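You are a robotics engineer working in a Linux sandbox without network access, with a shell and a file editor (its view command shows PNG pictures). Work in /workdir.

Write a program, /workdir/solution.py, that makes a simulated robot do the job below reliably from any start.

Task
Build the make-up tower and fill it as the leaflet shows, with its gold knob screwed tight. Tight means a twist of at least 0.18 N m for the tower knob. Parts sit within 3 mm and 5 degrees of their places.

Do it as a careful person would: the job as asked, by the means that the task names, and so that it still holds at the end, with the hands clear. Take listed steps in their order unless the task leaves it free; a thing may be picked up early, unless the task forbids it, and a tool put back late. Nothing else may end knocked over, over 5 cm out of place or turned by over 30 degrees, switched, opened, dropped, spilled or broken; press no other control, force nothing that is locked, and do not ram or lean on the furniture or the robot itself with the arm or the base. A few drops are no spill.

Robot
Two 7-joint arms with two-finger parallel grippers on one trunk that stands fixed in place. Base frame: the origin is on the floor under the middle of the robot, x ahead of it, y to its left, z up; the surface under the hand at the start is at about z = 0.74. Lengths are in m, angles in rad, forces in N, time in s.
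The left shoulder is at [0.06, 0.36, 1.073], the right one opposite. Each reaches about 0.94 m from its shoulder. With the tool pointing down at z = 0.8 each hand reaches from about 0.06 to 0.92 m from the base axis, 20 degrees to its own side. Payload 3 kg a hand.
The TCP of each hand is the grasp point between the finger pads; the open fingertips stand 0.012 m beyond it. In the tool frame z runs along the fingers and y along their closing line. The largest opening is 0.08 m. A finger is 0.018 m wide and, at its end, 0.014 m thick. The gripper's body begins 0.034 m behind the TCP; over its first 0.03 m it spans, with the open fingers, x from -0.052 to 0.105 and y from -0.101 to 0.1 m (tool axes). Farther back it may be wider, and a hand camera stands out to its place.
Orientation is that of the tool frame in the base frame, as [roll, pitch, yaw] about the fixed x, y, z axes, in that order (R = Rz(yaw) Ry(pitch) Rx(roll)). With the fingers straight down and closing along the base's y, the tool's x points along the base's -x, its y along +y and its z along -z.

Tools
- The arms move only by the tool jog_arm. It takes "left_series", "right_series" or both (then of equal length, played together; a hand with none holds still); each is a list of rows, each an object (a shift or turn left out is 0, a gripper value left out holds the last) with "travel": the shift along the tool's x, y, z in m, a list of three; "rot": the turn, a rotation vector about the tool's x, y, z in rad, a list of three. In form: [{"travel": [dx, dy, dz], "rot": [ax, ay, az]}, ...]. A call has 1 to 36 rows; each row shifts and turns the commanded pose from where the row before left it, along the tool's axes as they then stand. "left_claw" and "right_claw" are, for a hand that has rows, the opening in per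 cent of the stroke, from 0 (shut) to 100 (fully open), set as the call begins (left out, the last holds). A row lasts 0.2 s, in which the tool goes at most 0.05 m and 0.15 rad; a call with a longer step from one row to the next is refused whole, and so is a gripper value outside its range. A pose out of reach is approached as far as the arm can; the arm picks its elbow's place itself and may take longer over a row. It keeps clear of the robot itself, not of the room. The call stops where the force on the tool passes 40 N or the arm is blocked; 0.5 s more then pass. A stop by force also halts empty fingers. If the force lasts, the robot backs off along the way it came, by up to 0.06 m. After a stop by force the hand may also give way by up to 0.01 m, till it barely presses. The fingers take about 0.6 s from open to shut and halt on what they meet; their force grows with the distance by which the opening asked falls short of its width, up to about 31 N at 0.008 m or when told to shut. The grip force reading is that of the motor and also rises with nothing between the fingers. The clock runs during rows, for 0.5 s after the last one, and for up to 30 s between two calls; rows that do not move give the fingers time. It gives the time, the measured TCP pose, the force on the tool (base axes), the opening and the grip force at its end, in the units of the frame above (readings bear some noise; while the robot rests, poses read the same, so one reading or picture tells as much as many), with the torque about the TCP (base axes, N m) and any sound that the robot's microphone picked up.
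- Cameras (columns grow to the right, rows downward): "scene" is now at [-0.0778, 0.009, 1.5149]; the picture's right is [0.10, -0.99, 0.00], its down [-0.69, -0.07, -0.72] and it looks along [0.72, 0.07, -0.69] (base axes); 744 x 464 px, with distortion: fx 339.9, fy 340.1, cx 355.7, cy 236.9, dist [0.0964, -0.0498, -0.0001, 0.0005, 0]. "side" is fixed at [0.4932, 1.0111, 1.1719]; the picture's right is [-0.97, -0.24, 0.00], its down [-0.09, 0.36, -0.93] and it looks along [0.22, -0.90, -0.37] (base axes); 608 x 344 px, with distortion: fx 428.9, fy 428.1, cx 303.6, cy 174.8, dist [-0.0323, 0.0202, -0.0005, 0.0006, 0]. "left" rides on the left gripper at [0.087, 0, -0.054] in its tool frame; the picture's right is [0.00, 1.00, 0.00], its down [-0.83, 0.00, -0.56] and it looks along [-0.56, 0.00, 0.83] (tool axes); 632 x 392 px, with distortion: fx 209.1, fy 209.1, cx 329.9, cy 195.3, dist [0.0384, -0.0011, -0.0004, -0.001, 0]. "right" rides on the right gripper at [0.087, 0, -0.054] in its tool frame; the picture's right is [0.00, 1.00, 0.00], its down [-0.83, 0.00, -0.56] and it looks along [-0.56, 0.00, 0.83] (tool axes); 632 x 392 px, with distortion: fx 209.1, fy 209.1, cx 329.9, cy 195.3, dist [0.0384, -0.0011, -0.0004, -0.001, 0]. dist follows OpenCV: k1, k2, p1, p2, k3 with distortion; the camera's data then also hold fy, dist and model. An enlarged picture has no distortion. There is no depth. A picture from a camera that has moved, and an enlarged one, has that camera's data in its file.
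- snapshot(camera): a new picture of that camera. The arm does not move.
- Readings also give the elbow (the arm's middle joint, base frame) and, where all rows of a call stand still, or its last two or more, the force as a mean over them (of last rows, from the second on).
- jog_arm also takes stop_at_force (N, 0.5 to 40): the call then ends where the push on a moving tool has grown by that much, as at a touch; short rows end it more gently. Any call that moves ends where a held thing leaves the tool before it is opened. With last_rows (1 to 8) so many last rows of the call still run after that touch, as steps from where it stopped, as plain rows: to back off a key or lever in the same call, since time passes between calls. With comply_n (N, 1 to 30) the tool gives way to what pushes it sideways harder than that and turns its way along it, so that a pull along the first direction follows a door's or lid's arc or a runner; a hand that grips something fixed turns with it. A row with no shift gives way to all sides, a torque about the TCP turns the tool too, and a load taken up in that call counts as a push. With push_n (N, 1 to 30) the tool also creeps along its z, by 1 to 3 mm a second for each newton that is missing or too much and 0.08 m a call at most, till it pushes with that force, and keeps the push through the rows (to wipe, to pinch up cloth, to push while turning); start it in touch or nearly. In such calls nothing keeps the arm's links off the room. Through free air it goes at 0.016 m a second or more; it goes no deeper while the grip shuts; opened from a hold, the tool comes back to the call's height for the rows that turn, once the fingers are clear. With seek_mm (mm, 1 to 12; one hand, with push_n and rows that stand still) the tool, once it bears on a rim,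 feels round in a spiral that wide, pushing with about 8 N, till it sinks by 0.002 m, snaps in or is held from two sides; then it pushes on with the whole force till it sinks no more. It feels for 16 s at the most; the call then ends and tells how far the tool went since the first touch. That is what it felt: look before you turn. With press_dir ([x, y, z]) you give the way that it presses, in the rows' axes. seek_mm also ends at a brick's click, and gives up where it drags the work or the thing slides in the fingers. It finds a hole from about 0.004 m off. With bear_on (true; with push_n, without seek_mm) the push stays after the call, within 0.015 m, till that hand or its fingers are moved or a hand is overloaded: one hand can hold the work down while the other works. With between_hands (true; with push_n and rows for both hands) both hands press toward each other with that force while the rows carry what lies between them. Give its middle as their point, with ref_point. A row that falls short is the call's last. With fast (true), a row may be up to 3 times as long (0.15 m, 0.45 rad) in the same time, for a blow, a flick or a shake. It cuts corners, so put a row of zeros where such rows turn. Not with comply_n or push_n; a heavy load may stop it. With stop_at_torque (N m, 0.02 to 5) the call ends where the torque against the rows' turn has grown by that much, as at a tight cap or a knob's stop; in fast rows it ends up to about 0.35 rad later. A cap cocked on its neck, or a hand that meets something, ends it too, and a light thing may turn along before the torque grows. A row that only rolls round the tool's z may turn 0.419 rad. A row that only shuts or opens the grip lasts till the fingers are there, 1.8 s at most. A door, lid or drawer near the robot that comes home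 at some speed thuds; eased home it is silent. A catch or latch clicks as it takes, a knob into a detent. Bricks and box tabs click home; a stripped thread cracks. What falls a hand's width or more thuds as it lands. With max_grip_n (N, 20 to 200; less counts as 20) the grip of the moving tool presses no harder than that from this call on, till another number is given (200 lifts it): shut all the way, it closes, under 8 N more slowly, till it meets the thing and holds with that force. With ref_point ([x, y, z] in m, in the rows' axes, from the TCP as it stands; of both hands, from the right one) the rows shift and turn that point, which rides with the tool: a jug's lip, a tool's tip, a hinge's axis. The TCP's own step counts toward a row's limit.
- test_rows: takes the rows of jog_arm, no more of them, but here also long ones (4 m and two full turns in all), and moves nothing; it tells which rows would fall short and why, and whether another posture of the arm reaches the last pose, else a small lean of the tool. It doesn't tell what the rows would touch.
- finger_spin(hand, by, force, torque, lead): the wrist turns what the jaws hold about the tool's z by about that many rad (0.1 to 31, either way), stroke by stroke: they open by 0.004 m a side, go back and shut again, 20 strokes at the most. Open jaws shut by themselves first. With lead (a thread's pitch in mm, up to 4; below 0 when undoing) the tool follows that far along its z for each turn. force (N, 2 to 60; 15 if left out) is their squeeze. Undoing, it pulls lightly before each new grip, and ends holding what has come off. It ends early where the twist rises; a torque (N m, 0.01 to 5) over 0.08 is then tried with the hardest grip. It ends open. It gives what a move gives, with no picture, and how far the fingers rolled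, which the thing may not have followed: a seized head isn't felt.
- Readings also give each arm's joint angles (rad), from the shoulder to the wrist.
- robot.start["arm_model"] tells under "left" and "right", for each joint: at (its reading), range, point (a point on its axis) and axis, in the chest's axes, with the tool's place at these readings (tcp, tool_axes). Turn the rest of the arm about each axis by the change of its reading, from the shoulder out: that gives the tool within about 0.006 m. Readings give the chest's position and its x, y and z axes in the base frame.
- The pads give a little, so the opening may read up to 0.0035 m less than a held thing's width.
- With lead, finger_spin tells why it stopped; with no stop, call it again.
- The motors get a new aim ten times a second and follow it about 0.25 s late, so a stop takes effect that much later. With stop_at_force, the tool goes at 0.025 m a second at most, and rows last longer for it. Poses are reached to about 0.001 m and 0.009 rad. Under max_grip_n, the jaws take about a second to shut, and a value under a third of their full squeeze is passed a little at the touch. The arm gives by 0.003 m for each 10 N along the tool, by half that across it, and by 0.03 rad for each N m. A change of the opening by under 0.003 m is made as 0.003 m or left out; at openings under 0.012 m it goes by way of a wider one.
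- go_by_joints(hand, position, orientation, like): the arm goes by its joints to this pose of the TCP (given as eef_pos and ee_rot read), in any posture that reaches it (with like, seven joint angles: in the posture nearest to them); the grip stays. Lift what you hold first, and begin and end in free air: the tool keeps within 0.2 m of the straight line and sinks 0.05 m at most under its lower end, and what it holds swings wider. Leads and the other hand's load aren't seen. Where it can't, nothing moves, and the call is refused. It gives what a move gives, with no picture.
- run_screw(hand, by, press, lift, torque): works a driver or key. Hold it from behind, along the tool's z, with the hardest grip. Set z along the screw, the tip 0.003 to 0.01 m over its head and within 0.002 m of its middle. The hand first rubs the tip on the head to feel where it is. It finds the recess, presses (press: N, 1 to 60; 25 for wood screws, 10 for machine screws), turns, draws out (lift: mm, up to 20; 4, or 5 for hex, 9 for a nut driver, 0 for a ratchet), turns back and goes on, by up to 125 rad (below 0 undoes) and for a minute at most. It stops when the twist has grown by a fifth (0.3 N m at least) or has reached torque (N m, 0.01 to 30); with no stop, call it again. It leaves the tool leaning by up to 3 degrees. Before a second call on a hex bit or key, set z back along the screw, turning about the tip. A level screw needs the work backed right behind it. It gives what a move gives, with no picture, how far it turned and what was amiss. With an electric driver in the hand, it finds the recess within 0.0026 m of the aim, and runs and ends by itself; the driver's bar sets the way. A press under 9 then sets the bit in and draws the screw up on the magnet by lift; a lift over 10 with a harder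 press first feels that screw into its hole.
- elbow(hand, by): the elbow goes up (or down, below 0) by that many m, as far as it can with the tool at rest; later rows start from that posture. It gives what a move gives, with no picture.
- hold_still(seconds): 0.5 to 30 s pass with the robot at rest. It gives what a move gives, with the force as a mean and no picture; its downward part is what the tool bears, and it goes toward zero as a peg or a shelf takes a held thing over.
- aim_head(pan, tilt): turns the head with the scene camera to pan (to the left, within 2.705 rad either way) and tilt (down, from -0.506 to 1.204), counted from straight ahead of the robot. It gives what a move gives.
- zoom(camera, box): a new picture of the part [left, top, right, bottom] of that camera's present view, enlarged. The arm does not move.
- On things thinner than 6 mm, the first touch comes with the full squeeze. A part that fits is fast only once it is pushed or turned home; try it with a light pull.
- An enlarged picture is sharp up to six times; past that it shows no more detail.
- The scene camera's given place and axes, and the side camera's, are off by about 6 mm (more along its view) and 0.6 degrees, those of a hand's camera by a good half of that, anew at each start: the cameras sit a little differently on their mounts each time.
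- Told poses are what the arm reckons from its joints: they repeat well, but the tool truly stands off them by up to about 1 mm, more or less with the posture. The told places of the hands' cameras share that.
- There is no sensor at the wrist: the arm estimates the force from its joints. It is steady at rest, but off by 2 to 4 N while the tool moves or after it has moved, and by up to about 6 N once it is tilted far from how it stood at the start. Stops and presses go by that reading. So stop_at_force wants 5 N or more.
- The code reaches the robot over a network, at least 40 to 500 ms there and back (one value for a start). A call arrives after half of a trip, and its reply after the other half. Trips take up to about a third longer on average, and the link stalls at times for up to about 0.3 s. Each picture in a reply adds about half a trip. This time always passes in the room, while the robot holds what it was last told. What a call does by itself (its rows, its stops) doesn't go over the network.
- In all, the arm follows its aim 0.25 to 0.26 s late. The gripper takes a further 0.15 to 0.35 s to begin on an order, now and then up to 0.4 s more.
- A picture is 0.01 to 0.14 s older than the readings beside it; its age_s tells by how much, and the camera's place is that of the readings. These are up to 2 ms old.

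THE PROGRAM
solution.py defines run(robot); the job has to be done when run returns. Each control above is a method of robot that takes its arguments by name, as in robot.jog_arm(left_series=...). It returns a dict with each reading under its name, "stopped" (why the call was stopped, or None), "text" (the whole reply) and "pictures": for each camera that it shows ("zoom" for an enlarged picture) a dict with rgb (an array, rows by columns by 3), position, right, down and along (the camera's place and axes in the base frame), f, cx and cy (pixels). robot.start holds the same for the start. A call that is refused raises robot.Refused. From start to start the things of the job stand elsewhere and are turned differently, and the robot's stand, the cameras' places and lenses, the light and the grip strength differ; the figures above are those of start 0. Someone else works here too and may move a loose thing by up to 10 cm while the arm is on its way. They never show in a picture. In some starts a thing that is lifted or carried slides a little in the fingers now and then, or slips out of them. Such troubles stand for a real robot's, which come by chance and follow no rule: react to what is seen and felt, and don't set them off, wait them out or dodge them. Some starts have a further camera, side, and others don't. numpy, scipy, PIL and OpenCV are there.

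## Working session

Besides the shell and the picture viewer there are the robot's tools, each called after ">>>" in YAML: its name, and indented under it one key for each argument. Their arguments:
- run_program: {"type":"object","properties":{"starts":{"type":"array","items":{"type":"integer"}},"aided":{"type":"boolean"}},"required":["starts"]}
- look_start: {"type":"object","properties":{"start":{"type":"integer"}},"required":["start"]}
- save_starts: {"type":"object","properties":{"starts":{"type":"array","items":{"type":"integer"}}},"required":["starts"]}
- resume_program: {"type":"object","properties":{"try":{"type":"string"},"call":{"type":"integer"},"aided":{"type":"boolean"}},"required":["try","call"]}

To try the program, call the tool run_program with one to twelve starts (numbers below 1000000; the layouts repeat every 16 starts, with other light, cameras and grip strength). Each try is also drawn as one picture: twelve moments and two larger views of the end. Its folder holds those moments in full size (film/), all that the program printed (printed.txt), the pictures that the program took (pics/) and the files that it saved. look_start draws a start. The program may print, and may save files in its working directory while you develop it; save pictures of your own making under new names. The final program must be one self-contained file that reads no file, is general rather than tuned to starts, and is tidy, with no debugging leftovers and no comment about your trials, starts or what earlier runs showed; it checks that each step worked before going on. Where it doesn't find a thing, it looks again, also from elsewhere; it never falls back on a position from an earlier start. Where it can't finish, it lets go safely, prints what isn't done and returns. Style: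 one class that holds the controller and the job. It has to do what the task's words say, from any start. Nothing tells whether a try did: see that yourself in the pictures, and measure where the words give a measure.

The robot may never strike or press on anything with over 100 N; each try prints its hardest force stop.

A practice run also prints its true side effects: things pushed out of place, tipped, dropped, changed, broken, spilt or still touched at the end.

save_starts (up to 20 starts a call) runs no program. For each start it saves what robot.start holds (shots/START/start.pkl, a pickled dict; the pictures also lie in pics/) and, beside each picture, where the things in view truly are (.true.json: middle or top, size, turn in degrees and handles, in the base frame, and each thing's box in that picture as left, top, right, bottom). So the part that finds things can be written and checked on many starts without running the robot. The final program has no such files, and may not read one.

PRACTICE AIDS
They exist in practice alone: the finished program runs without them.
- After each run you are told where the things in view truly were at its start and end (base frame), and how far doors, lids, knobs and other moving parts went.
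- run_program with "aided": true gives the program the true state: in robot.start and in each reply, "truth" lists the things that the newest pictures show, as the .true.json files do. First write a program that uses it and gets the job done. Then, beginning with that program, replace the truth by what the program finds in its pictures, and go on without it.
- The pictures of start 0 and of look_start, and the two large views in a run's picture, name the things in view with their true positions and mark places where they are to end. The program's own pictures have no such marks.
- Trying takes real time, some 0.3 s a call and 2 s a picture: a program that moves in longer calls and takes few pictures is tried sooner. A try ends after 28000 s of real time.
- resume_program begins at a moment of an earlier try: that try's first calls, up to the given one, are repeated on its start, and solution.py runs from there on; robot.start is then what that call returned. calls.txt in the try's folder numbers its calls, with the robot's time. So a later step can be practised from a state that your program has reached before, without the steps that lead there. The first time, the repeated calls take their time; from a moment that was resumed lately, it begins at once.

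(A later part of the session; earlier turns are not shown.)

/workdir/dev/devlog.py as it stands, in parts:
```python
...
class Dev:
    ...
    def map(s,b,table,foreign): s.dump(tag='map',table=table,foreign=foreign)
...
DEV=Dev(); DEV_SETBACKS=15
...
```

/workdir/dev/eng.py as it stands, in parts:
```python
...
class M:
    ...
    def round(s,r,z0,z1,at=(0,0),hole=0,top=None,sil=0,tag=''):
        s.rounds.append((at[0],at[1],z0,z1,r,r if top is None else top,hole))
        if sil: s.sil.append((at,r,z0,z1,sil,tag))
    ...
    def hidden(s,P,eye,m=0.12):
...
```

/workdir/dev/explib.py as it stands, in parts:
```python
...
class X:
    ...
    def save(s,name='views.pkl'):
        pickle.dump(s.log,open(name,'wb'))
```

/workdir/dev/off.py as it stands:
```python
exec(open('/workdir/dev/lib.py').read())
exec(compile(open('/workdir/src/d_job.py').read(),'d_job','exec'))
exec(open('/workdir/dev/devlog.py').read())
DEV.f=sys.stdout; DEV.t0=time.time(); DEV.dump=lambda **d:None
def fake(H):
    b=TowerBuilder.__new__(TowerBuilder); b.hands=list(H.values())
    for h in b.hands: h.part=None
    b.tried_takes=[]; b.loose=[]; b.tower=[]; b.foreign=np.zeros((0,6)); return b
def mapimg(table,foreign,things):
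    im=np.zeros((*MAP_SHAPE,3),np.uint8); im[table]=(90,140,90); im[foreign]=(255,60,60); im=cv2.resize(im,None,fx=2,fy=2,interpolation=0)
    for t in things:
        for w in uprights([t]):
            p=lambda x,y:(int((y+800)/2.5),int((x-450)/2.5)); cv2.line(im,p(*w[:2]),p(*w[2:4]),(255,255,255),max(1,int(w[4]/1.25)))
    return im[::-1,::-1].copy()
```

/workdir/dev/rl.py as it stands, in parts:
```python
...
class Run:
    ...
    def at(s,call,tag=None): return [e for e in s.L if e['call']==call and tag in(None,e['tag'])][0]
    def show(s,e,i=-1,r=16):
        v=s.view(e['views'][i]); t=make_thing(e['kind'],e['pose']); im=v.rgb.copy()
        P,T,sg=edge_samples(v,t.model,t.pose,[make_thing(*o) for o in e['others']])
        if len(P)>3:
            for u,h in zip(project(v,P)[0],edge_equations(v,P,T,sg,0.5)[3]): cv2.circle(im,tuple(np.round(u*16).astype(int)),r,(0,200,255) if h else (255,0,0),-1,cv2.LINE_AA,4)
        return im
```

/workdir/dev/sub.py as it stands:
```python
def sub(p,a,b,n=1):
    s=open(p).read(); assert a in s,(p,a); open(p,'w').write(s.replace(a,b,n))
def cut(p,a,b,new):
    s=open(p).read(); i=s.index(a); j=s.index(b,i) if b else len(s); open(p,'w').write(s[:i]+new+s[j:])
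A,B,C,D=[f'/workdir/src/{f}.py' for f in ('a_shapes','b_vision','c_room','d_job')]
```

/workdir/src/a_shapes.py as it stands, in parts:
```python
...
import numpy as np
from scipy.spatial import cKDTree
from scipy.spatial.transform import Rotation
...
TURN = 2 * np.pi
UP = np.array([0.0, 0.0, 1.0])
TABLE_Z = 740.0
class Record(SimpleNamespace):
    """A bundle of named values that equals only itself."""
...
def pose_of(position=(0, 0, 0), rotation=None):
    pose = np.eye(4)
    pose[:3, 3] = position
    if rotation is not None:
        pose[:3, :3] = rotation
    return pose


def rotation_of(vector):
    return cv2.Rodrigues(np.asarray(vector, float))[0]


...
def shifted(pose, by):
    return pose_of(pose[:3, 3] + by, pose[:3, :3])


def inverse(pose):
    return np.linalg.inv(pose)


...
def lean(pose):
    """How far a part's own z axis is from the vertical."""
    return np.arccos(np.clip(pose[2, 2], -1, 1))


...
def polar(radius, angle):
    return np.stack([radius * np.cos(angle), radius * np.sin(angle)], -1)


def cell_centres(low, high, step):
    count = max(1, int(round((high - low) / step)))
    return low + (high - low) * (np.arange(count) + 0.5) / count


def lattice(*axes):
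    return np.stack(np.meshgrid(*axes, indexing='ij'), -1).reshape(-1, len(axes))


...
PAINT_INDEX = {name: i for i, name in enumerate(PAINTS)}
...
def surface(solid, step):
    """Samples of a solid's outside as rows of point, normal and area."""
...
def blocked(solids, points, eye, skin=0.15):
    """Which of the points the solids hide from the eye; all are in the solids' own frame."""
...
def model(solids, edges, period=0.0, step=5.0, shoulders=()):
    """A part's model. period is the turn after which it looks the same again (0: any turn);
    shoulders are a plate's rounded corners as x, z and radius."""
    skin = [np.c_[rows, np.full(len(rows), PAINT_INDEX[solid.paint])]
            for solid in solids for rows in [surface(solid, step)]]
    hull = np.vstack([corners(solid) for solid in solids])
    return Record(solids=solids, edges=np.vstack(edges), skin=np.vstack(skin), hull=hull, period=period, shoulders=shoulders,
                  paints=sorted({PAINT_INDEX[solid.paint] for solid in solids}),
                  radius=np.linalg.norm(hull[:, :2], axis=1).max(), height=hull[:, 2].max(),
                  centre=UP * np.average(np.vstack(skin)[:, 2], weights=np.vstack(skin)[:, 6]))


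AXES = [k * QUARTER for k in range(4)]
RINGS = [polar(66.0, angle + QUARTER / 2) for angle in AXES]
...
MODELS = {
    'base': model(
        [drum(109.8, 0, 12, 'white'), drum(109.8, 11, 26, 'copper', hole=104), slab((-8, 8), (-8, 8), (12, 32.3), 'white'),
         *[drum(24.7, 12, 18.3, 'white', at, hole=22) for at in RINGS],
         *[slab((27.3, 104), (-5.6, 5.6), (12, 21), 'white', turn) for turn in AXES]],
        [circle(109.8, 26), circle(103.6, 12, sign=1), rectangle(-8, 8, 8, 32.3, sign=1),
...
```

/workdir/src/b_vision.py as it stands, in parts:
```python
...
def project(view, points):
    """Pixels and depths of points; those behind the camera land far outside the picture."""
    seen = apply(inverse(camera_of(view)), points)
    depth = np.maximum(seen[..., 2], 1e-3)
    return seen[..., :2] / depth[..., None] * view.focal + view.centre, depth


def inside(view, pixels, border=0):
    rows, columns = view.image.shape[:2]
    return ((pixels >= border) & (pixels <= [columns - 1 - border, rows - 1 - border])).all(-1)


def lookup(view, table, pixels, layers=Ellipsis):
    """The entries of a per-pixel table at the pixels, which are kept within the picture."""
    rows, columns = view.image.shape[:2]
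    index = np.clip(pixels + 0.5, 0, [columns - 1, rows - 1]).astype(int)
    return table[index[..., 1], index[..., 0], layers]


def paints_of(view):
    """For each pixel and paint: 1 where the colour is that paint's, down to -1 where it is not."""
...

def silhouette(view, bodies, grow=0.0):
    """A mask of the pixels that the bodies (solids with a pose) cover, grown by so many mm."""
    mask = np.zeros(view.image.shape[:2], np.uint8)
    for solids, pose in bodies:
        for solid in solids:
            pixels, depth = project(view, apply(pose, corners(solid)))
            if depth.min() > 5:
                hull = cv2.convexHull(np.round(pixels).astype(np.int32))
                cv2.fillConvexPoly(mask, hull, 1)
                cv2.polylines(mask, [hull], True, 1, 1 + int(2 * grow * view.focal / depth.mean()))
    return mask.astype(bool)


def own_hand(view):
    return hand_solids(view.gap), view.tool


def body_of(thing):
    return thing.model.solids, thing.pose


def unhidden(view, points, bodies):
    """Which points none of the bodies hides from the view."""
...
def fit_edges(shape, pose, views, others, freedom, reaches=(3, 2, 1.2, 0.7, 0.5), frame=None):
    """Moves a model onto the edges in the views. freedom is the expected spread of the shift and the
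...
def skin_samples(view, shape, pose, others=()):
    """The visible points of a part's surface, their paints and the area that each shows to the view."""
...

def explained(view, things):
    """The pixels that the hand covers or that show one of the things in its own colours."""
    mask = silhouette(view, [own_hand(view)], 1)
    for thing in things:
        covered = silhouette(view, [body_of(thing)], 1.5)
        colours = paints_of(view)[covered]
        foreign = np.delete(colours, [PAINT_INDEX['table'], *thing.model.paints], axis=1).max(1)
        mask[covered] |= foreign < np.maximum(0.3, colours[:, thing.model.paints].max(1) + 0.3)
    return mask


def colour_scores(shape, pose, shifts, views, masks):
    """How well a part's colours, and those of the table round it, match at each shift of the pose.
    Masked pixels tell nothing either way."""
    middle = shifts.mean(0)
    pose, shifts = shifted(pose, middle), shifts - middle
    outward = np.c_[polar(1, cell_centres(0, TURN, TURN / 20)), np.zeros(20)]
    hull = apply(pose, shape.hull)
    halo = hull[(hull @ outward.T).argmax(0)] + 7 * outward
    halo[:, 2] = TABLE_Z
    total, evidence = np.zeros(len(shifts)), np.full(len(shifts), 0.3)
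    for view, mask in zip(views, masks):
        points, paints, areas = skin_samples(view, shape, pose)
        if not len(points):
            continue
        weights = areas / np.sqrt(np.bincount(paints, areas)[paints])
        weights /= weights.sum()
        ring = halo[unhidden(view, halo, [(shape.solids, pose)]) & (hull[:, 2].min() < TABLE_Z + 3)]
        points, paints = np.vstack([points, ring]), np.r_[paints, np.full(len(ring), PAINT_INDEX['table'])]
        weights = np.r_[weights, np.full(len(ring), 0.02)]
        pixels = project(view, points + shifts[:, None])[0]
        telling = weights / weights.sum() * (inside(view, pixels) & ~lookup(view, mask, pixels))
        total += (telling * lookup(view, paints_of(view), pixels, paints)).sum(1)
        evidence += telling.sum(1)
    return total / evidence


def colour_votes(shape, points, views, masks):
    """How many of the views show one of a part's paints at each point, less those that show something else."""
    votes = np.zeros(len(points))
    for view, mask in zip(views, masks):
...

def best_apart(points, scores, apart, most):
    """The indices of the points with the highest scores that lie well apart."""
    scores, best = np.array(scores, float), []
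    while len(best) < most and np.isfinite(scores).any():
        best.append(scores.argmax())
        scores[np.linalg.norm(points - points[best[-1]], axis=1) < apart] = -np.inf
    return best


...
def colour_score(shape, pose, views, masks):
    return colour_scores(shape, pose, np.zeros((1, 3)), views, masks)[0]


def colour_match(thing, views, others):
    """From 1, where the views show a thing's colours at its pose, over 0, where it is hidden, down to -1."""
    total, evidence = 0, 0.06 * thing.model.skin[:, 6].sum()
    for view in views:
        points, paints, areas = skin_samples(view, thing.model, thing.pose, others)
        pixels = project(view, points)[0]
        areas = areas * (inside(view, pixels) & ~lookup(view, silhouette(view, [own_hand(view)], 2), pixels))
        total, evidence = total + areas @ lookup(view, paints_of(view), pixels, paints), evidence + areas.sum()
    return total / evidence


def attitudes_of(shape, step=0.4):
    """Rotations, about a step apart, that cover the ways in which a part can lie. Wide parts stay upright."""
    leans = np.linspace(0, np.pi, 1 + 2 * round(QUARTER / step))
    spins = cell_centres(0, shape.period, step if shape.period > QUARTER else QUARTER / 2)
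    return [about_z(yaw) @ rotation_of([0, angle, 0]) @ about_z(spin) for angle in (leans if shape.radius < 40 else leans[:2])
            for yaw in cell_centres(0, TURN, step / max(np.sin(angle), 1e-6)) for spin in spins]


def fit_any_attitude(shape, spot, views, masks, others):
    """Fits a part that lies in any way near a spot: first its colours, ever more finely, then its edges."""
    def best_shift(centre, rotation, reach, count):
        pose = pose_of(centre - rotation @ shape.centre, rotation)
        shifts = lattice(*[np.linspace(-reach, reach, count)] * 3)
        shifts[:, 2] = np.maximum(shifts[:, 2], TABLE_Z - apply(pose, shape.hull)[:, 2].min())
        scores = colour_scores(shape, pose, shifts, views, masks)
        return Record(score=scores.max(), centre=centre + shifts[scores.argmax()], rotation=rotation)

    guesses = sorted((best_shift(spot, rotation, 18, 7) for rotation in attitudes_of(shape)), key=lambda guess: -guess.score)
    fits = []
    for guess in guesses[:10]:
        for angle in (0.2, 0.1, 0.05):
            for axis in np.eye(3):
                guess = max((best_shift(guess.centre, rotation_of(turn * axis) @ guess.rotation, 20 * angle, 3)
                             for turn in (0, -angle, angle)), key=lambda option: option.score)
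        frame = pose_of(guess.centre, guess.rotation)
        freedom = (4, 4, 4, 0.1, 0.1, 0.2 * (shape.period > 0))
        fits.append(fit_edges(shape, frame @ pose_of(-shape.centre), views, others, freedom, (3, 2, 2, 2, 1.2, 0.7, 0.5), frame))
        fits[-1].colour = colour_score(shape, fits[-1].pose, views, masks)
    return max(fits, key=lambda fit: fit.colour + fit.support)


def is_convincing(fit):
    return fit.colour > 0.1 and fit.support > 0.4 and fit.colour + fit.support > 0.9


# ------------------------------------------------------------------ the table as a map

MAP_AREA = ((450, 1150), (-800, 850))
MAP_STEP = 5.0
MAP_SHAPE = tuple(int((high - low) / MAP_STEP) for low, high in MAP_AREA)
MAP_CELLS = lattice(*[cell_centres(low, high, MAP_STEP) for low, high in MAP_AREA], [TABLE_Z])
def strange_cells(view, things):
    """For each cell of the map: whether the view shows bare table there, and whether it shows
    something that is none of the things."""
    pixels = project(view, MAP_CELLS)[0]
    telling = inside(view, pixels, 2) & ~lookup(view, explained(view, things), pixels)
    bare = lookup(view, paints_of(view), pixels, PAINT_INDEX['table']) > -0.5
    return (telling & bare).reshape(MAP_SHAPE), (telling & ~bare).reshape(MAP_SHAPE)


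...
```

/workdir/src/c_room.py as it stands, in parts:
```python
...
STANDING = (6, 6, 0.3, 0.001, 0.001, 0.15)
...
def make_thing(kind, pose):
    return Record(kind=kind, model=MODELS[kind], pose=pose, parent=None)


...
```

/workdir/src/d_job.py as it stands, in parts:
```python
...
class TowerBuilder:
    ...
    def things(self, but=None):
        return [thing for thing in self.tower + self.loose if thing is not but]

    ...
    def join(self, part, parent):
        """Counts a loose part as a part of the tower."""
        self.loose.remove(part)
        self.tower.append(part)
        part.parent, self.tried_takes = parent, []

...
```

View /workdir/pics/x.png

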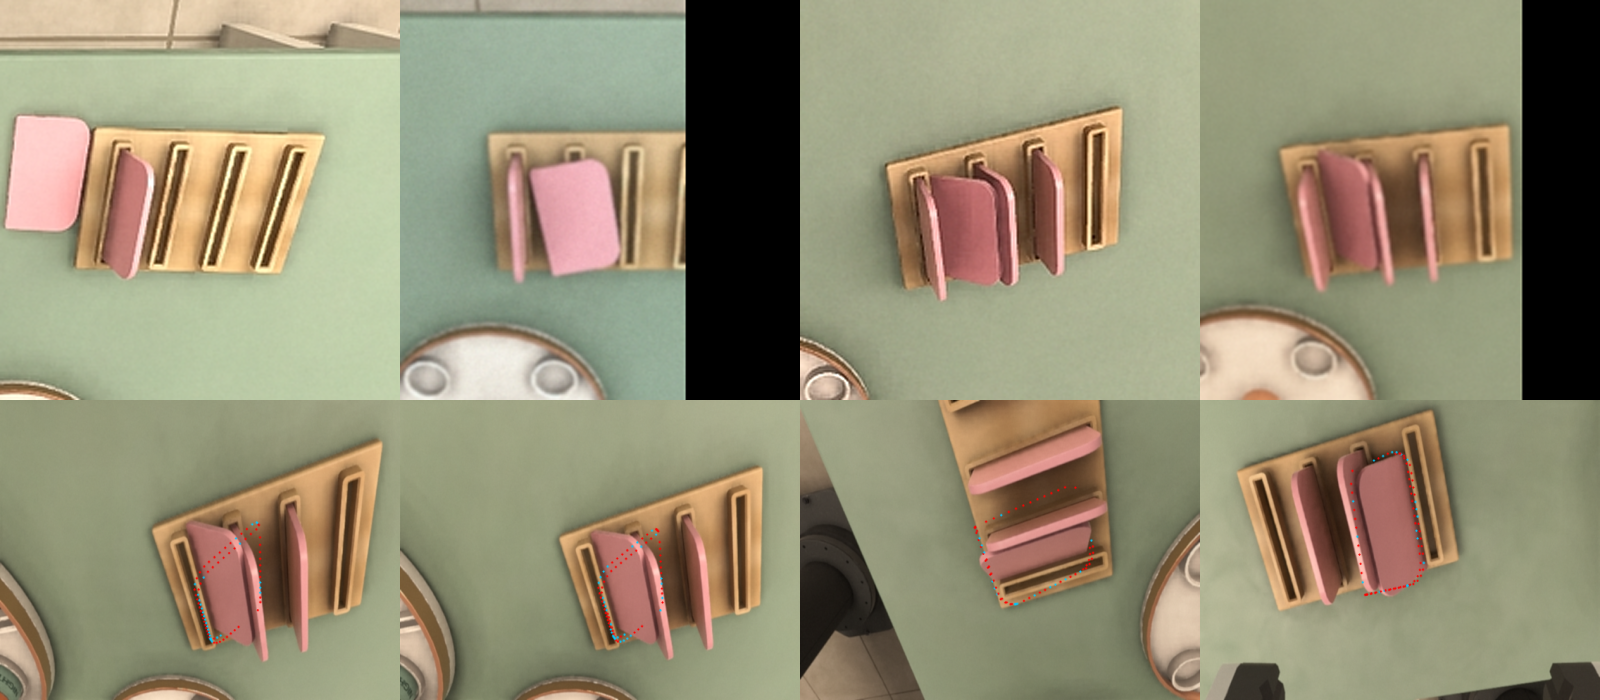

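```bash
cd /workdir && cat > /tmp/p1.py <<'E'
exec(open('/workdir/dev/sub.py').read())
cut(B,'def silhouette(','def own_hand(','''def silhouette(view, body, grow=0.0):
    """For each pixel, the top of the highest of a body's solids, grown by so many mm, that covers it; else 0."""
    solids, pose = body
    tops = np.zeros(view.image.shape[:2], np.float32)
    for points in sorted((apply(pose, corners(solid)) for solid in solids), key=lambda points: points[:, 2].max()):
        pixels, depth = project(view, points)
        if depth.min() > 5:
            hull = cv2.convexHull(np.round(pixels).astype(np.int32))
            cv2.fillConvexPoly(tops, hull, points[:, 2].max())
            cv2.polylines(tops, [hull], True, points[:, 2].max(), 1 + int(2 * grow * view.focal / depth.mean()))
    return tops


''')
cut(B,'def explained(','def best_apart(','''def explained(view, things):
    """A mask of the pixels that the hand covers or that show one of the things in its own colours.
    It holds the height below which something more may be hidden there, and 0 at all other pixels."""
    mask = silhouette(view, own_hand(view), 1)
    for thing in things:
        tops = silhouette(view, body_of(thing), 1.5)
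        covered = tops > 0
        colours = paints_of(view)[covered]
        foreign = np.delete(colours, [PAINT_INDEX['table'], *thing.model.paints], axis=1).max(1)
        own = foreign < np.maximum(0.3, colours[:, thing.model.paints].max(1) + 0.3)
        mask[covered] = np.maximum(mask[covered], own * tops[covered])
    return mask


def matches_at(view, mask, points, table, layers=Ellipsis):
    """A table's colour matches at the points, and which of them tell something: a masked pixel
    only speaks against a point, and only if that is too high to be hidden."""
    pixels = project(view, points)[0]
    matches, cover = lookup(view, table, pixels, layers), lookup(view, mask, pixels)
    return matches, inside(view, pixels) & ((cover == 0) | (matches < 0) & (points[..., 2] > cover + 1))


def colour_scores(shape, pose, shifts, views, masks, doubt=0.3):
    """How well a part's colours, and those of the table round it, match at each shift of the pose.
    doubt counts as so many more views that tell nothing either way."""
    middle = shifts.mean(0)
    pose, shifts = shifted(pose, middle), shifts - middle
    outward = np.c_[polar(1, cell_centres(0, TURN, TURN / 20)), np.zeros(20)]
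    hull = apply(pose, shape.hull)
    halo = hull[(hull @ outward.T).argmax(0)] + 7 * outward
    halo[:, 2] = TABLE_Z
    total, evidence = np.zeros(len(shifts)), np.full(len(shifts), doubt)
    for view, mask in zip(views, masks):
        points, paints, areas = skin_samples(view, shape, pose)
        if not len(points):
            continue
        weights = areas / np.sqrt(np.bincount(paints, areas)[paints])
        weights /= weights.sum()
        ring = halo[unhidden(view, halo, [(shape.solids, pose)]) & (hull[:, 2].min() < TABLE_Z + 3)]
        points, paints = np.vstack([points, ring]), np.r_[paints, np.full(len(ring), PAINT_INDEX['table'])]
        weights = np.r_[weights, np.full(len(ring), 0.02)]
        matches, telling = matches_at(view, mask, points + shifts[:, None], paints_of(view), paints)
        total += (telling * matches) @ weights / weights.sum()
        evidence += telling @ weights / weights.sum()
    return total / evidence


def colour_votes(shape, points, views, masks):
    """How many of the views show one of a part's paints at each point, less those that show something else."""
    return sum(np.prod(matches_at(view, mask, points, paints_of(view)[..., shape.paints].max(-1)), 0) for view, mask in zip(views, masks))


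''')
sub(B,"~lookup(view, silhouette(view, [own_hand(view)], 2), pixels))","(lookup(view, silhouette(view, own_hand(view), 2), pixels) == 0))")
sub(B,"inside(view, pixels, 2) & ~lookup(view, explained(view, things), pixels)","inside(view, pixels, 2) & (lookup(view, explained(view, things), pixels) == 0)")
E
python /tmp/p1.py; grep -n "silhouette\|mask" src/d_job.py src/c_room.py | head -30; ls dev/t*.py; grep -l "find_standing" dev/*.py
cat > dev/t24.py <<'E'
exec(open('/workdir/dev/rl.py').read())
import sys
def case(spec):
    name,c=spec.split(':'); r=Run(name); e=r.at(int(c),'fallen'); views=[r.view(d) for d in e['views']]; others=[make_thing(*o) for o in e['others']]
    return r,e,views,others
if __name__=='__main__':
  ims=[]
  for spec in sys.argv[1:]:
    r,e,views,others=case(spec); t=time.time(); masks=[explained(v,others) for v in views]
    fit=fit_any_attitude(MODELS[e['kind']],e['spot'],views,masks,others)
    print(spec,e['spot'].round(),fit.pose[:3,3].round(1),fit.pose[:3,2],'col %.2f sup %.2f'%(fit.colour,fit.support),fit.count,'%.0fs'%(time.time()-t))
    e['pose']=fit.pose; ims.append(np.hstack([cv2.resize(r.show(e,i,28),(360,270),interpolation=cv2.INTER_AREA) for i in range(4)]))
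  Image.fromarray(np.vstack(ims)).save('/workdir/pics/x.png')
E
python dev/t24.py 021_start3:362 021_start3:374
```

```text
src/d_job.py:252:        places = likely_places(shape, stances_of(shape), SEARCH_AREA, views, self.masks(views), 1)
src/d_job.py:304:            masks = [explained(view, []) for view in views]
src/d_job.py:305:            places = likely_places(shape, [pose_of(UP * TABLE_Z, base.pose[:3, :3])], SEARCH_AREA, views, masks, 1)
src/d_job.py:318:                places = likely_places(shape, stances_of(shape), SEARCH_AREA, views, self.masks(views), self.missing(kind) + 3)
src/d_job.py:330:        for spot in likely_spots(shape, points, views, self.masks(views), self.missing(kind) + 3):
src/d_job.py:335:                fit = fit_any_attitude(shape, spot, close, self.masks(close), self.in_sight())
src/d_job.py:347:    def masks(self, views, more=()):
src/d_job.py:355:            masks = self.masks(views)
src/d_job.py:357:                fit.colour = colour_score(shape, fit.pose, views, masks)
src/d_job.py:367:        scores = [colour_score(divider.model, divider.pose, views, self.masks(views, dividers[:i] + dividers[i + 1:]))
dev/t1.py
dev/t10.py
dev/t11.py
dev/t12.py
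dev/t13.py
dev/t14.py
dev/t15.py
dev/t16.py
dev/t17.py
dev/t18.py
dev/t19.py
dev/t2.py
dev/t20.py
dev/t21.py
dev/t22.py
dev/t23.py
dev/t3.py
dev/t3b.py
dev/t4.py
dev/t5.py
dev/t6.py
dev/t7.py
dev/t8.py
dev/t9.py
dev/t13.py
021_start3:362 [661. 251. 756.] [675.4 267.3 777.5] [ 0.058 -0.669 -0.741] col 0.73 sup 0.64 198 9s
021_start3:374 [679. 260. 809.] [675.2 261.6 761.2] [0.264 0.324 0.908] col 0.87 sup 0.27 340 8s
```

View /workdir/pics/x.png

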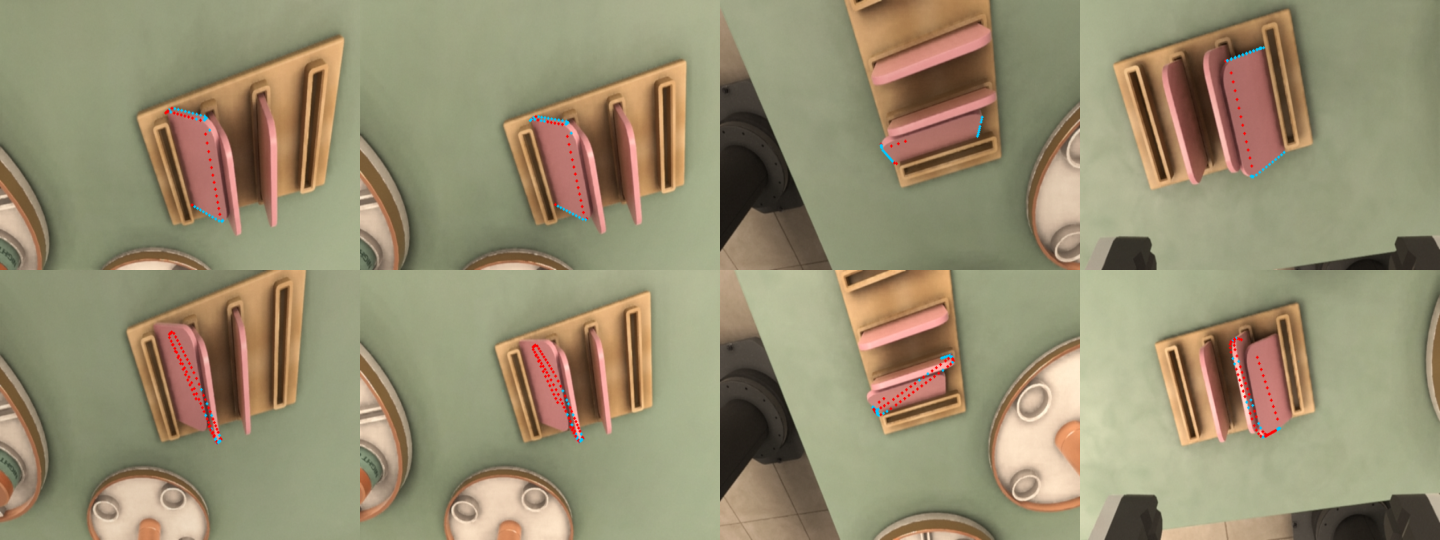

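```bash
cd /workdir && cat > /tmp/p2.py <<'E'
exec(open('/workdir/dev/sub.py').read())
sub(B,'''        total += (telling * matches) @ weights / weights.sum()
        evidence += telling @ weights / weights.sum()
''','''        weights *= areas.sum() / shape.mean_area / weights.sum()
        total, evidence = total + (telling * matches) @ weights, evidence + telling @ weights
''')
sub(A,'''    hull = np.vstack([corners(solid) for solid in solids])
    return Record(solids=solids, edges=np.vstack(edges), skin=np.vstack(skin), hull=hull, period=period, shoulders=shoulders,
''','''    skin, hull = np.vstack(skin), np.vstack([corners(solid) for solid in solids])
    outside = ~np.any([contains(solid, skin[:, :3] + 0.1 * skin[:, 3:6]) for solid in solids], 0)
    return Record(solids=solids, edges=np.vstack(edges), skin=skin, hull=hull, period=period, shoulders=shoulders,
''')
E
sed -i 's/^sub(A,/0 and sub(A,/' /tmp/p2.py; python /tmp/p2.py
cat > /tmp/p3.py <<'E'
exec(open('/workdir/dev/sub.py').read())
cut(A,"    skin = [np.c_[rows","AXES = [","""    skin = np.vstack([np.c_[rows, np.full(len(rows), PAINT_INDEX[solid.paint])]
                      for solid in solids for rows in [surface(solid, step)]])
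    hull = np.vstack([corners(solid) for solid in solids])
    return Record(solids=solids, edges=np.vstack(edges), skin=skin, hull=hull, period=period, shoulders=shoulders,
                  paints=sorted({PAINT_INDEX[solid.paint] for solid in solids}),
                  radius=np.linalg.norm(hull[:, :2], axis=1).max(), height=hull[:, 2].max(),
                  centre=UP * np.average(skin[:, 2], weights=skin[:, 6]), mean_area=ConvexHull(hull).area / 4)


""")
sub(A,"import cKDTree","import ConvexHull, cKDTree")
cut(B,"def fit_any_attitude(","def is_convincing(",'''def fit_any_attitude(shape, spot, views, masks, others):
    """Fits a part that lies in any way near a spot: first so that it covers the most of its colours,
    ever more finely and also end for end, then by its edges."""
    def best_shift(centre, rotation, reach, count):
        pose = pose_of(centre - rotation @ shape.centre, rotation)
        shifts = lattice(*[np.linspace(-reach, reach, count)] * 3)
        shifts[:, 2] = np.maximum(shifts[:, 2], TABLE_Z - apply(pose, shape.hull)[:, 2].min())
        scores = colour_scores(shape, pose, shifts, views, masks, doubt=30)
        return Record(score=scores.max(), centre=centre + shifts[scores.argmax()], rotation=rotation)

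    def refined(guess):
        for angle, axis in product((0.2, 0.1, 0.1, 0.05), np.eye(3)):
            guess = max((best_shift(guess.centre, rotation_of(turn * axis) @ guess.rotation, 20 * angle, 3)
                         for turn in (0, -angle, angle)), key=lambda option: option.score)
        return guess

    def best_of(guesses, count):
        return sorted(guesses, key=lambda guess: -guess.score)[:count]

    guesses = best_of(map(refined, best_of((best_shift(spot, rotation, 21, 7) for rotation in attitudes_of(shape)), 10)), 4)
    guesses += [refined(best_shift(guess.centre, guess.rotation * [1, -1, -1], 10, 5)) for guess in guesses if shape.radius < 40]
    fits = []
    for guess in guesses:
        frame = pose_of(guess.centre, guess.rotation)
        freedom = (4, 4, 4, 0.1, 0.1, 0.2 * (shape.period > 0))
        fits.append(fit_edges(shape, frame @ pose_of(-shape.centre), views, others, freedom, (3, 2, 2, 2, 1.2, 0.7, 0.5), frame))
        fits[-1].colour = colour_score(shape, fits[-1].pose, views, masks)
        DEV.lines.append(f'{guess.score:.3f} {guess.centre.round()} {guess.rotation[:, 2].round(2)} {fits[-1].colour:.2f} {fits[-1].support:.2f}')  #DEV
    return max(fits, key=lambda fit: fit.colour + fit.support)


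''')
sub('/workdir/dev/t24.py',"    e['pose']=fit.pose;","    if '-v' in os.environ.get('V',''): print('\\n'.join(DEV.lines))\n    DEV.lines=[]; e['pose']=fit.pose;")
E
python /tmp/p3.py; V=-v python dev/t24.py 021_start3:362 021_start3:374; for d in runs/0*; do grep -H "NOTE fallen" $d/log.txt 2>/dev/null | cut -c1-150; done
```

```text
021_start3:362 [661. 251. 756.] [674.5 272.8 777.4] [ 0.089 -0.787 -0.61 ] col 0.84 sup 0.54 216 9s
0.095 [679. 246. 752.] [ 0.09 -0.99  0.07] 0.12 0.29
0.091 [678. 262. 765.] [0.07 0.85 0.52] 0.78 0.38
0.091 [678. 262. 765.] [0.1  0.83 0.55] 0.77 0.39
0.088 [676. 260. 755.] [-0.28  0.96 -0.01] 0.70 0.27
0.102 [676. 256. 754.] [-0.09  1.   -0.01] 0.57 0.43
0.085 [678. 258. 763.] [ 0.1  -0.73 -0.67] 0.84 0.54
0.088 [679. 263. 767.] [ 0.04 -0.83 -0.55] 0.69 0.35
0.091 [694. 264. 747.] [ 0.14 -0.99 -0.  ] 0.65 0.39
021_start3:374 [679. 260. 809.] [678.3 238.  750.5] [-0.066  0.825  0.561] col 0.83 sup 0.49 282 8s
0.097 [677. 262. 769.] [-0.04  0.84  0.54] 0.75 0.55
0.089 [679. 263. 772.] [-0.03 -0.83 -0.55] 0.71 0.35
0.088 [677. 260. 767.] [ 0.32 -0.73 -0.61] 0.79 0.38
0.079 [677. 257. 768.] [ 0.63 -0.56 -0.54] 0.75 0.33
0.091 [674. 262. 769.] [ 0.06 -0.84 -0.54] 0.69 0.33
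0.097 [678. 262. 761.] [0.01 0.94 0.33] 0.58 0.38
0.104 [678. 258. 761.] [-0.08  0.81  0.58] 0.83 0.49
0.100 [678. 262. 757.] [-0.2   0.91  0.35] 0.50 0.39
runs/017_start33/log.txt:[151 360] NOTE fallen pot [596. 147. 753.] -> [591.5 129.9 761.3] axis [-0.4   0.92  0.02] col 0.64 sup 0.81 406
runs/017_start33/log.txt:[503 951] NOTE fallen bottle [527. 237. 755.] -> [491.8 201.5 765.4] axis [ 0.04  0.96 -0.26] col -0.10 sup 0.10 551
runs/017_start33/log.txt:[516 978] NOTE fallen bottle [517. -22. 765.] -> [561.8 -21.1 773.6] axis [-0.99 -0.03  0.14] col -0.10 sup 0.27 592
runs/017_start33/log.txt:[528 1003] NOTE fallen bottle [ 528. -212.  756.] -> [ 518.  -257.4  756.5] axis [-0.52  0.85  0.11] col -0.07 sup 0.12 588
runs/017_start33/log.txt:[540 1027] NOTE fallen bottle [ 679. -343.  756.] -> [ 689.5 -356.6  754.6] axis [-0.63  0.78 -0.02] col 0.84 sup 0.64 566
runs/017_start42/log.txt:[483 771] NOTE fallen bottle [528. 227. 755.] -> [493.2 225.4 762.7] axis [-0.04 -0.98  0.22] col -0.09 sup 0.10 561
runs/017_start42/log.txt:[496 799] NOTE fallen bottle [ 708. -195.  756.] -> [ 686.5 -192.5  754.4] axis [ 0.99 -0.13 -0.02] col 0.76 sup 0.66 548
runs/020_start44/log.txt:[385 647] NOTE fallen column [ 702. -168.  757.] -> [ 730.2 -157.6  755.5] axis [-0.95 -0.31  0.01] col 0.83 sup 0.77 382
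runs/020_start44/log.txt:[502 948] NOTE fallen column [ 762. -223.  757.] -> [ 777.5 -237.4  755.4] axis [-0.71  0.71  0.  ] col 0.80 sup 0.88 380
runs/020_start44/log.txt:[925 1711] NOTE fallen lipstick [ 661. -442.  750.] -> [ 672.  -488.1  749.8] axis [-0.25  0.97 -0.  ] col 0.84 sup 0.66 474
runs/021_start3/log.txt:[362 687] NOTE fallen divider [661. 251. 756.] -> [674.  282.  759.6] axis [ 0.21 -0.87  0.44] col 0.85 sup 0.31 345
runs/021_start3/log.txt:[374 712] NOTE fallen divider [679. 260. 809.] -> [695.9 265.  787.6] axis [-0.82 -0.49 -0.3 ] col 0.88 sup 0.26 291
runs/021_start3/log.txt:[386 736] NOTE fallen divider [708. 258. 751.] -> [691.9 224.8 754.4] axis [-0.12  0.99  0.03] col 0.64 sup 0.40 188
```

```bash
cd /workdir && cat > /tmp/p4.py <<'E'
exec(open('/workdir/dev/sub.py').read())
sub(B,'''def fit_any_attitude(''','''def occupancy(things, spot, reach=90.0, step=2.5):
    """A function that tells which points near a spot lie inside the things."""
    axis = np.arange(-reach, reach + 1, step)
    points = spot + lattice(axis, axis, axis)
    full = np.zeros(len(points), bool)
    for thing in things:
        own = apply(inverse(thing.pose), points)
        near = ((own > thing.model.hull.min(0)) & (own < thing.model.hull.max(0))).all(1)
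        full[near] |= blocked(thing.model.solids, own[near], own[near] + 0.01, skin=0.5)
    return lambda at: full[np.clip((at - spot + reach) / step + 0.5, 0, len(axis) - 1).astype(int) @ [len(axis) ** 2, len(axis), 1]]


def fit_any_attitude(''')
sub(B,'''        scores = colour_scores(shape, pose, shifts, views, masks, doubt=30)
''','''        scores = colour_scores(shape, pose, shifts, views, masks, doubt=30)
        scores -= 0.3 * occupied(apply(pose, shape.skin[::2, :3]) + shifts[:, None]).mean(1)
''')
sub(B,'''    guesses = best_of(map(''','''    occupied = occupancy(others, spot)
    guesses = best_of(map(''')
E
python /tmp/p4.py; V=-v python dev/t24.py 021_start3:362 021_start3:374 021_start3:386
```

```text
021_start3:362 [661. 251. 756.] [677.5 242.1 756.1] [-0.056  0.805  0.59 ] col 0.78 sup 0.34 351 10s
0.093 [679. 263. 764.] [-0.07  0.9   0.43] 0.68 0.37
0.091 [676. 263. 772.] [-0.04  0.77  0.64] 0.78 0.34
0.088 [680. 263. 757.] [-0.09  0.99  0.11] 0.45 0.37
0.088 [680. 263. 767.] [ 0.05 -0.85 -0.52] 0.70 0.34
0.086 [677. 262. 776.] [ 0.04 -0.82 -0.56] 0.55 0.35
0.087 [677. 264. 776.] [ 0.04 -0.73 -0.68] 0.82 0.31
0.088 [679. 261. 762.] [ 0.14 -0.84 -0.53] 0.69 0.33
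0.094 [676. 263. 768.] [-0.03  0.85  0.52] 0.76 0.33
021_start3:374 [679. 260. 809.] [677.4 242.  755.5] [-0.06   0.81   0.583] col 0.78 sup 0.51 350 9s
0.098 [676. 262. 771.] [-0.04  0.8   0.6 ] 0.78 0.51
0.067 [676. 263. 783.] [0.18 0.69 0.7 ] 0.77 0.26
0.066 [676. 258. 775.] [-0.78 -0.49 -0.38] 0.62 0.29
0.064 [670. 264. 782.] [-0.71  0.49  0.5 ] 0.75 0.30
0.095 [680. 262. 767.] [ 0.04 -0.86 -0.52] 0.69 0.29
0.094 [680. 263. 771.] [ 0.03 -0.81 -0.59] 0.72 0.37
0.053 [675. 260. 781.] [0.62 0.47 0.63] 0.78 0.27
0.065 [671. 259. 779.] [ 0.74 -0.49 -0.46] 0.62 0.33
021_start3:386 [708. 258. 751.] [677.5 241.8 754. ] [-0.103  0.793  0.6  ] col 0.83 sup 0.42 324 11s
0.102 [675. 263. 759.] [-0.15  0.96  0.23] 0.69 0.39
0.097 [675. 261. 764.] [-0.25  0.81  0.52] 0.69 0.32
0.095 [679. 263. 768.] [ 0.04 -0.82 -0.57] 0.75 0.29
0.094 [675. 262. 768.] [-0.1  0.8  0.6] 0.83 0.42
0.093 [675. 263. 762.] [ 0.11 -0.93 -0.34] 0.43 0.38
0.091 [676. 261. 763.] [ 0.21 -0.83 -0.52] 0.79 0.36
0.101 [678. 263. 758.] [-0.04  0.97  0.25] 0.50 0.27
0.093 [675. 262. 765.] [ 0.12 -0.86 -0.5 ] 0.75 0.42
```

View /workdir/pics/x.png

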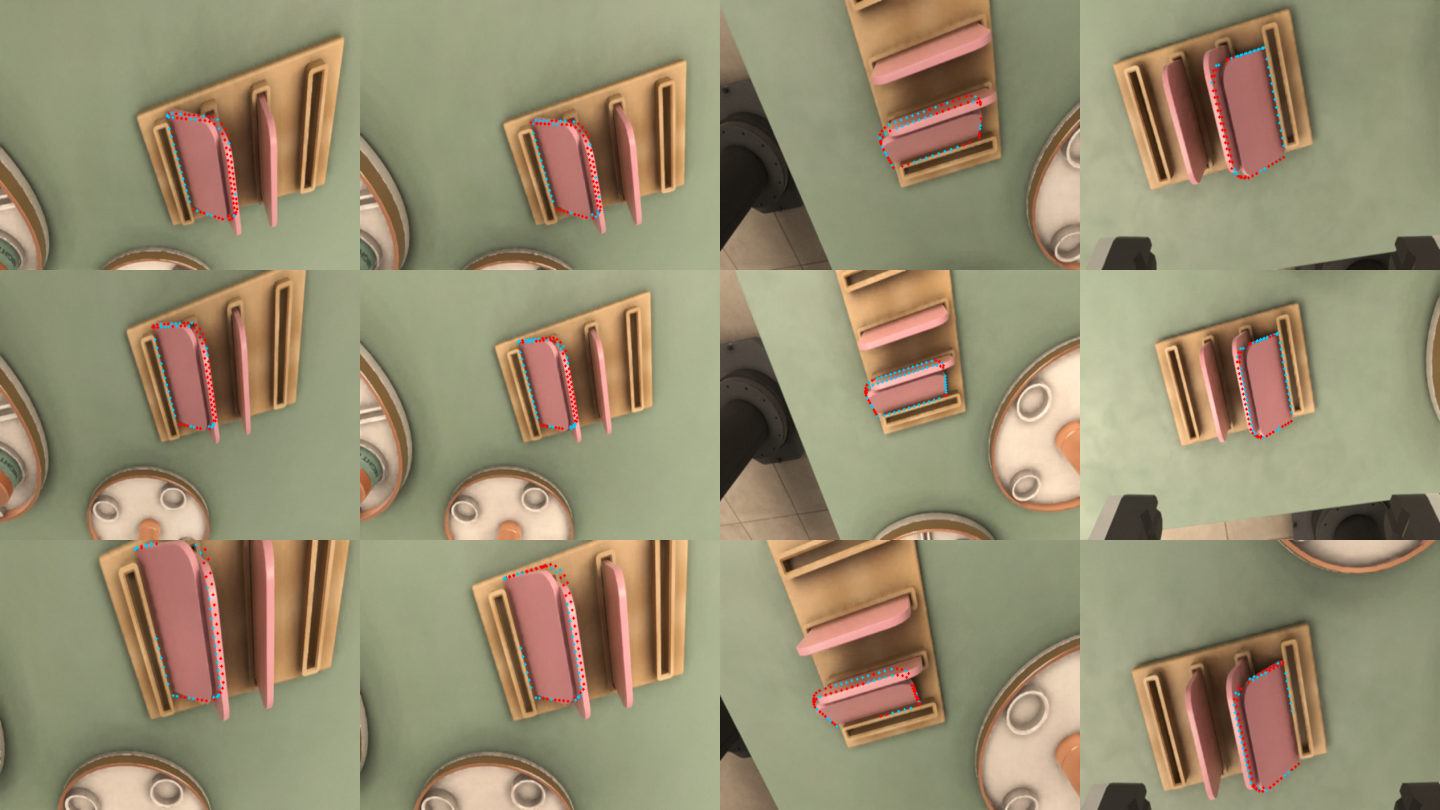

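```bash
cd /workdir && grep -n "survey" runs/021_start3/log.txt | cut -c1-260 | sed -n 4,12p; python - <<'E'
exec(open('/workdir/dev/rl.py').read())
r=Run('021_start3'); e=r.at(362,'fallen'); print([(k,p[:3,3].round()) for k,p in e['others'] if k in('rack','divider')])
E
```

```text
250:[278 458] survey tower 0.76 0.82 0.7 lar77/84 (77/84) sma68/82 (68/82) rac73/77 (73/78) div[ 0.88  0.71  0.85 -0.36] div47/45 (-13/44) col68/97 (68/96) lip58/84 lip58/82 lip54/81 lip42/77 (42/76) bot71/87 bot67/90 bot67/88 bot68/86 (68/86) kno68/91 (68/90)
279:[318 522] survey tower 0.75 0.83 0.8 lar78/87 (78/87) sma68/81 (67/81) rac68/73 (68/70) div[-0.11  0.68  0.86 -0.36] (div56/37) col67/95 (67/94) lip62/84 lip61/82 lip53/75 lip47/79 (45/78) bot72/88 bot67/87 bot67/87 bot66/86 (66/86) kno69/89 (69/88) missin
284:[328 548] survey tower 0.72 0.78 0.9 lar84/85 (84/85) sma66/81 (65/81) rac68/73 (67/73) div[-0.2   0.75  0.85 -0.36] (div41/31) col67/94 (68/92) lip62/85 lip67/72 lip45/78 lip47/73 (47/73) bot72/87 bot67/87 bot66/86 bot62/79 (62/79) kno69/84 (69/84) missin
289:[338 592] survey tower 0.73 0.76 0.6 lar85/86 (85/86) sma63/78 (62/78) rac66/71 (66/70) div[ 0.01  0.79  0.73 -0.79] col79/93 (77/93) lip64/80 lip69/70 lip51/76 lip48/75 (47/75) bot71/84 bot67/88 bot72/80 bot64/80 (63/79) kno68/81 (68/81) missing {'divider
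294:[348 637] survey tower 0.73 0.76 0.6 lar85/86 (85/86) sma68/80 (68/79) rac68/71 (69/70) div[-0.15  0.74  0.74 -0.78] col72/92 (72/92) lip66/77 lip60/81 lip68/72 lip48/75 (48/74) bot73/84 bot69/88 bot72/83 bot65/81 (65/81) kno71/81 (70/82) missing {'divider
316:[393 756] survey tower 0.73 0.82 1.0 lar78/84 (78/84) sma69/80 (69/80) rac66/73 (67/71) div[-0.08  0.7   0.85 -0.36] div52/43 (-22/66) col68/98 (68/97) lip60/83 lip56/80 lip55/80 lip46/77 (46/77) bot74/89 bot68/88 bot66/90 bot68/88 (68/87) kno68/82 (68/82)
355:[444 837] survey tower 0.80 0.82 0.4 lar79/84 (79/84) sma68/81 (67/81) rac74/77 (73/78) div[-0.45  0.63 -0.49 -0.63] col69/93 (68/93) lip61/83 lip57/84 lip58/79 lip47/80 (47/80) bot76/90 bot69/88 bot67/89 bot67/88 (66/88) kno67/88 (67/88) missing {'divider
360:[454 865] survey tower 0.75 0.77 0.3 lar84/85 (84/85) sma68/81 (68/81) rac75/81 (79/59) div[-0.54  0.85 -0.4  -0.39] div50/77 (48/57) col68/94 (68/93) lip68/76 lip57/84 lip47/82 lip48/74 (47/74) bot76/90 bot69/88 bot67/89 bot63/79 (63/78) kno68/85 (69/85) 
364:[461 896] survey tower 0.81 0.82 0.5 lar78/83 (78/82) sma68/82 (68/82) rac75/80 (71/55) div[-0.44  0.85 -0.39 -0.36] (div38/49) col69/94 (69/94) lip61/84 lip57/87 lip56/81 lip48/76 (48/76) bot76/88 bot69/89 bot67/90 bot67/87 (66/87) kno71/91 (71/90) missin
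[('divider', array([673., -74., 752.])), ('rack', array([681., 288., 741.])), ('divider', array([683., 271., 748.])), ('divider', array([679., 305., 749.]))]
```

```bash
cd /workdir && cat > dev/t25.py <<'E'
__name__='x'
exec(open('/workdir/dev/t24.py').read())
ims=[]
for spec in sys.argv[1:]:
    r,e,views,others=case(spec)
    for o in others:
        if o.kind in('rack','divider') and np.linalg.norm(o.pose[:3,3]-e['spot'])<120:
            f=fit_edges(o.model,o.pose,views,[x for x in others if x is not o],(2,2,0.5,0.05,0.05,0.02) if o.kind=='divider' else STANDING,(4,3,2,1.2,.7,.5))
            print(o.kind,(f.pose-o.pose)[:3,3],lean(f.pose).round(3),round(f.support,2)); o.pose=f.pose
    masks=[explained(v,others) for v in views]
    fit=fit_any_attitude(MODELS[e['kind']],e['spot'],views,masks,others)
    print(spec,e['spot'].round(),fit.pose[:3,3].round(1),fit.pose[:3,2],'col %.2f sup %.2f'%(fit.colour,fit.support),fit.count); print('\n'.join(DEV.lines)); DEV.lines=[]
    e['pose']=fit.pose; e['others']=[(o.kind,o.pose) for o in others]; ims.append(np.hstack([cv2.resize(r.show(e,i,22),(520,390),interpolation=cv2.INTER_AREA) for i in (0,2,3)]))
Image.fromarray(np.vstack(ims)).save('/workdir/pics/x.png')
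E
python dev/t25.py 021_start3:362 021_start3:374
```

```text
rack [ 0.398 -0.141 -1.34 ] 0.003 0.91
divider [0.255 5.867 0.103] 0.026 0.5
divider [ 0.489 -0.129  0.245] 0.006 0.86
021_start3:362 [661. 251. 756.] [677.6 242.2 749.9] [-0.059  0.674  0.736] col 0.92 sup 0.77 288
0.104 [677. 257. 765.] [-0.08  0.66  0.74] 0.92 0.77
0.093 [675. 257. 769.] [-0.2   0.6   0.78] 0.88 0.44
0.092 [678. 261. 763.] [0.04 0.85 0.52] 0.78 0.43
0.089 [679. 264. 764.] [ 0.14 -0.93 -0.35] 0.48 0.47
0.102 [677. 257. 765.] [ 0.08 -0.66 -0.74] 0.91 0.59
0.083 [676. 255. 766.] [ 0.07 -0.76 -0.65] 0.83 0.46
0.086 [677. 262. 773.] [ 0.1  -0.87 -0.48] 0.57 0.30
0.094 [678. 262. 765.] [-0.09  0.84  0.54] 0.83 0.41
rack [ 0.406 -0.111 -1.242] 0.004 0.91
divider [ 0.065  3.843 -0.063] 0.019 0.63
divider [ 0.421 -0.273  0.306] 0.011 0.9
021_start3:374 [679. 260. 809.] [677.4 242.  750.5] [-0.053  0.681  0.73 ] col 0.92 sup 0.81 246
0.101 [676. 256. 767.] [-0.04 -0.65 -0.76] 0.89 0.59
0.099 [674. 256. 769.] [-0.1   0.63  0.77] 0.90 0.59
0.096 [674. 257. 769.] [-0.12  0.67  0.73] 0.83 0.45
0.085 [677. 257. 772.] [ 0.43 -0.56 -0.7 ] 0.75 0.33
0.104 [678. 257. 765.] [0.   0.68 0.73] 0.92 0.81
0.102 [677. 256. 767.] [ 0.06 -0.63 -0.78] 0.91 0.60
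0.102 [678. 257. 766.] [ 0.04 -0.67 -0.74] 0.91 0.62
0.103 [677. 255. 766.] [-0.07  0.62  0.78] 0.92 0.80
```

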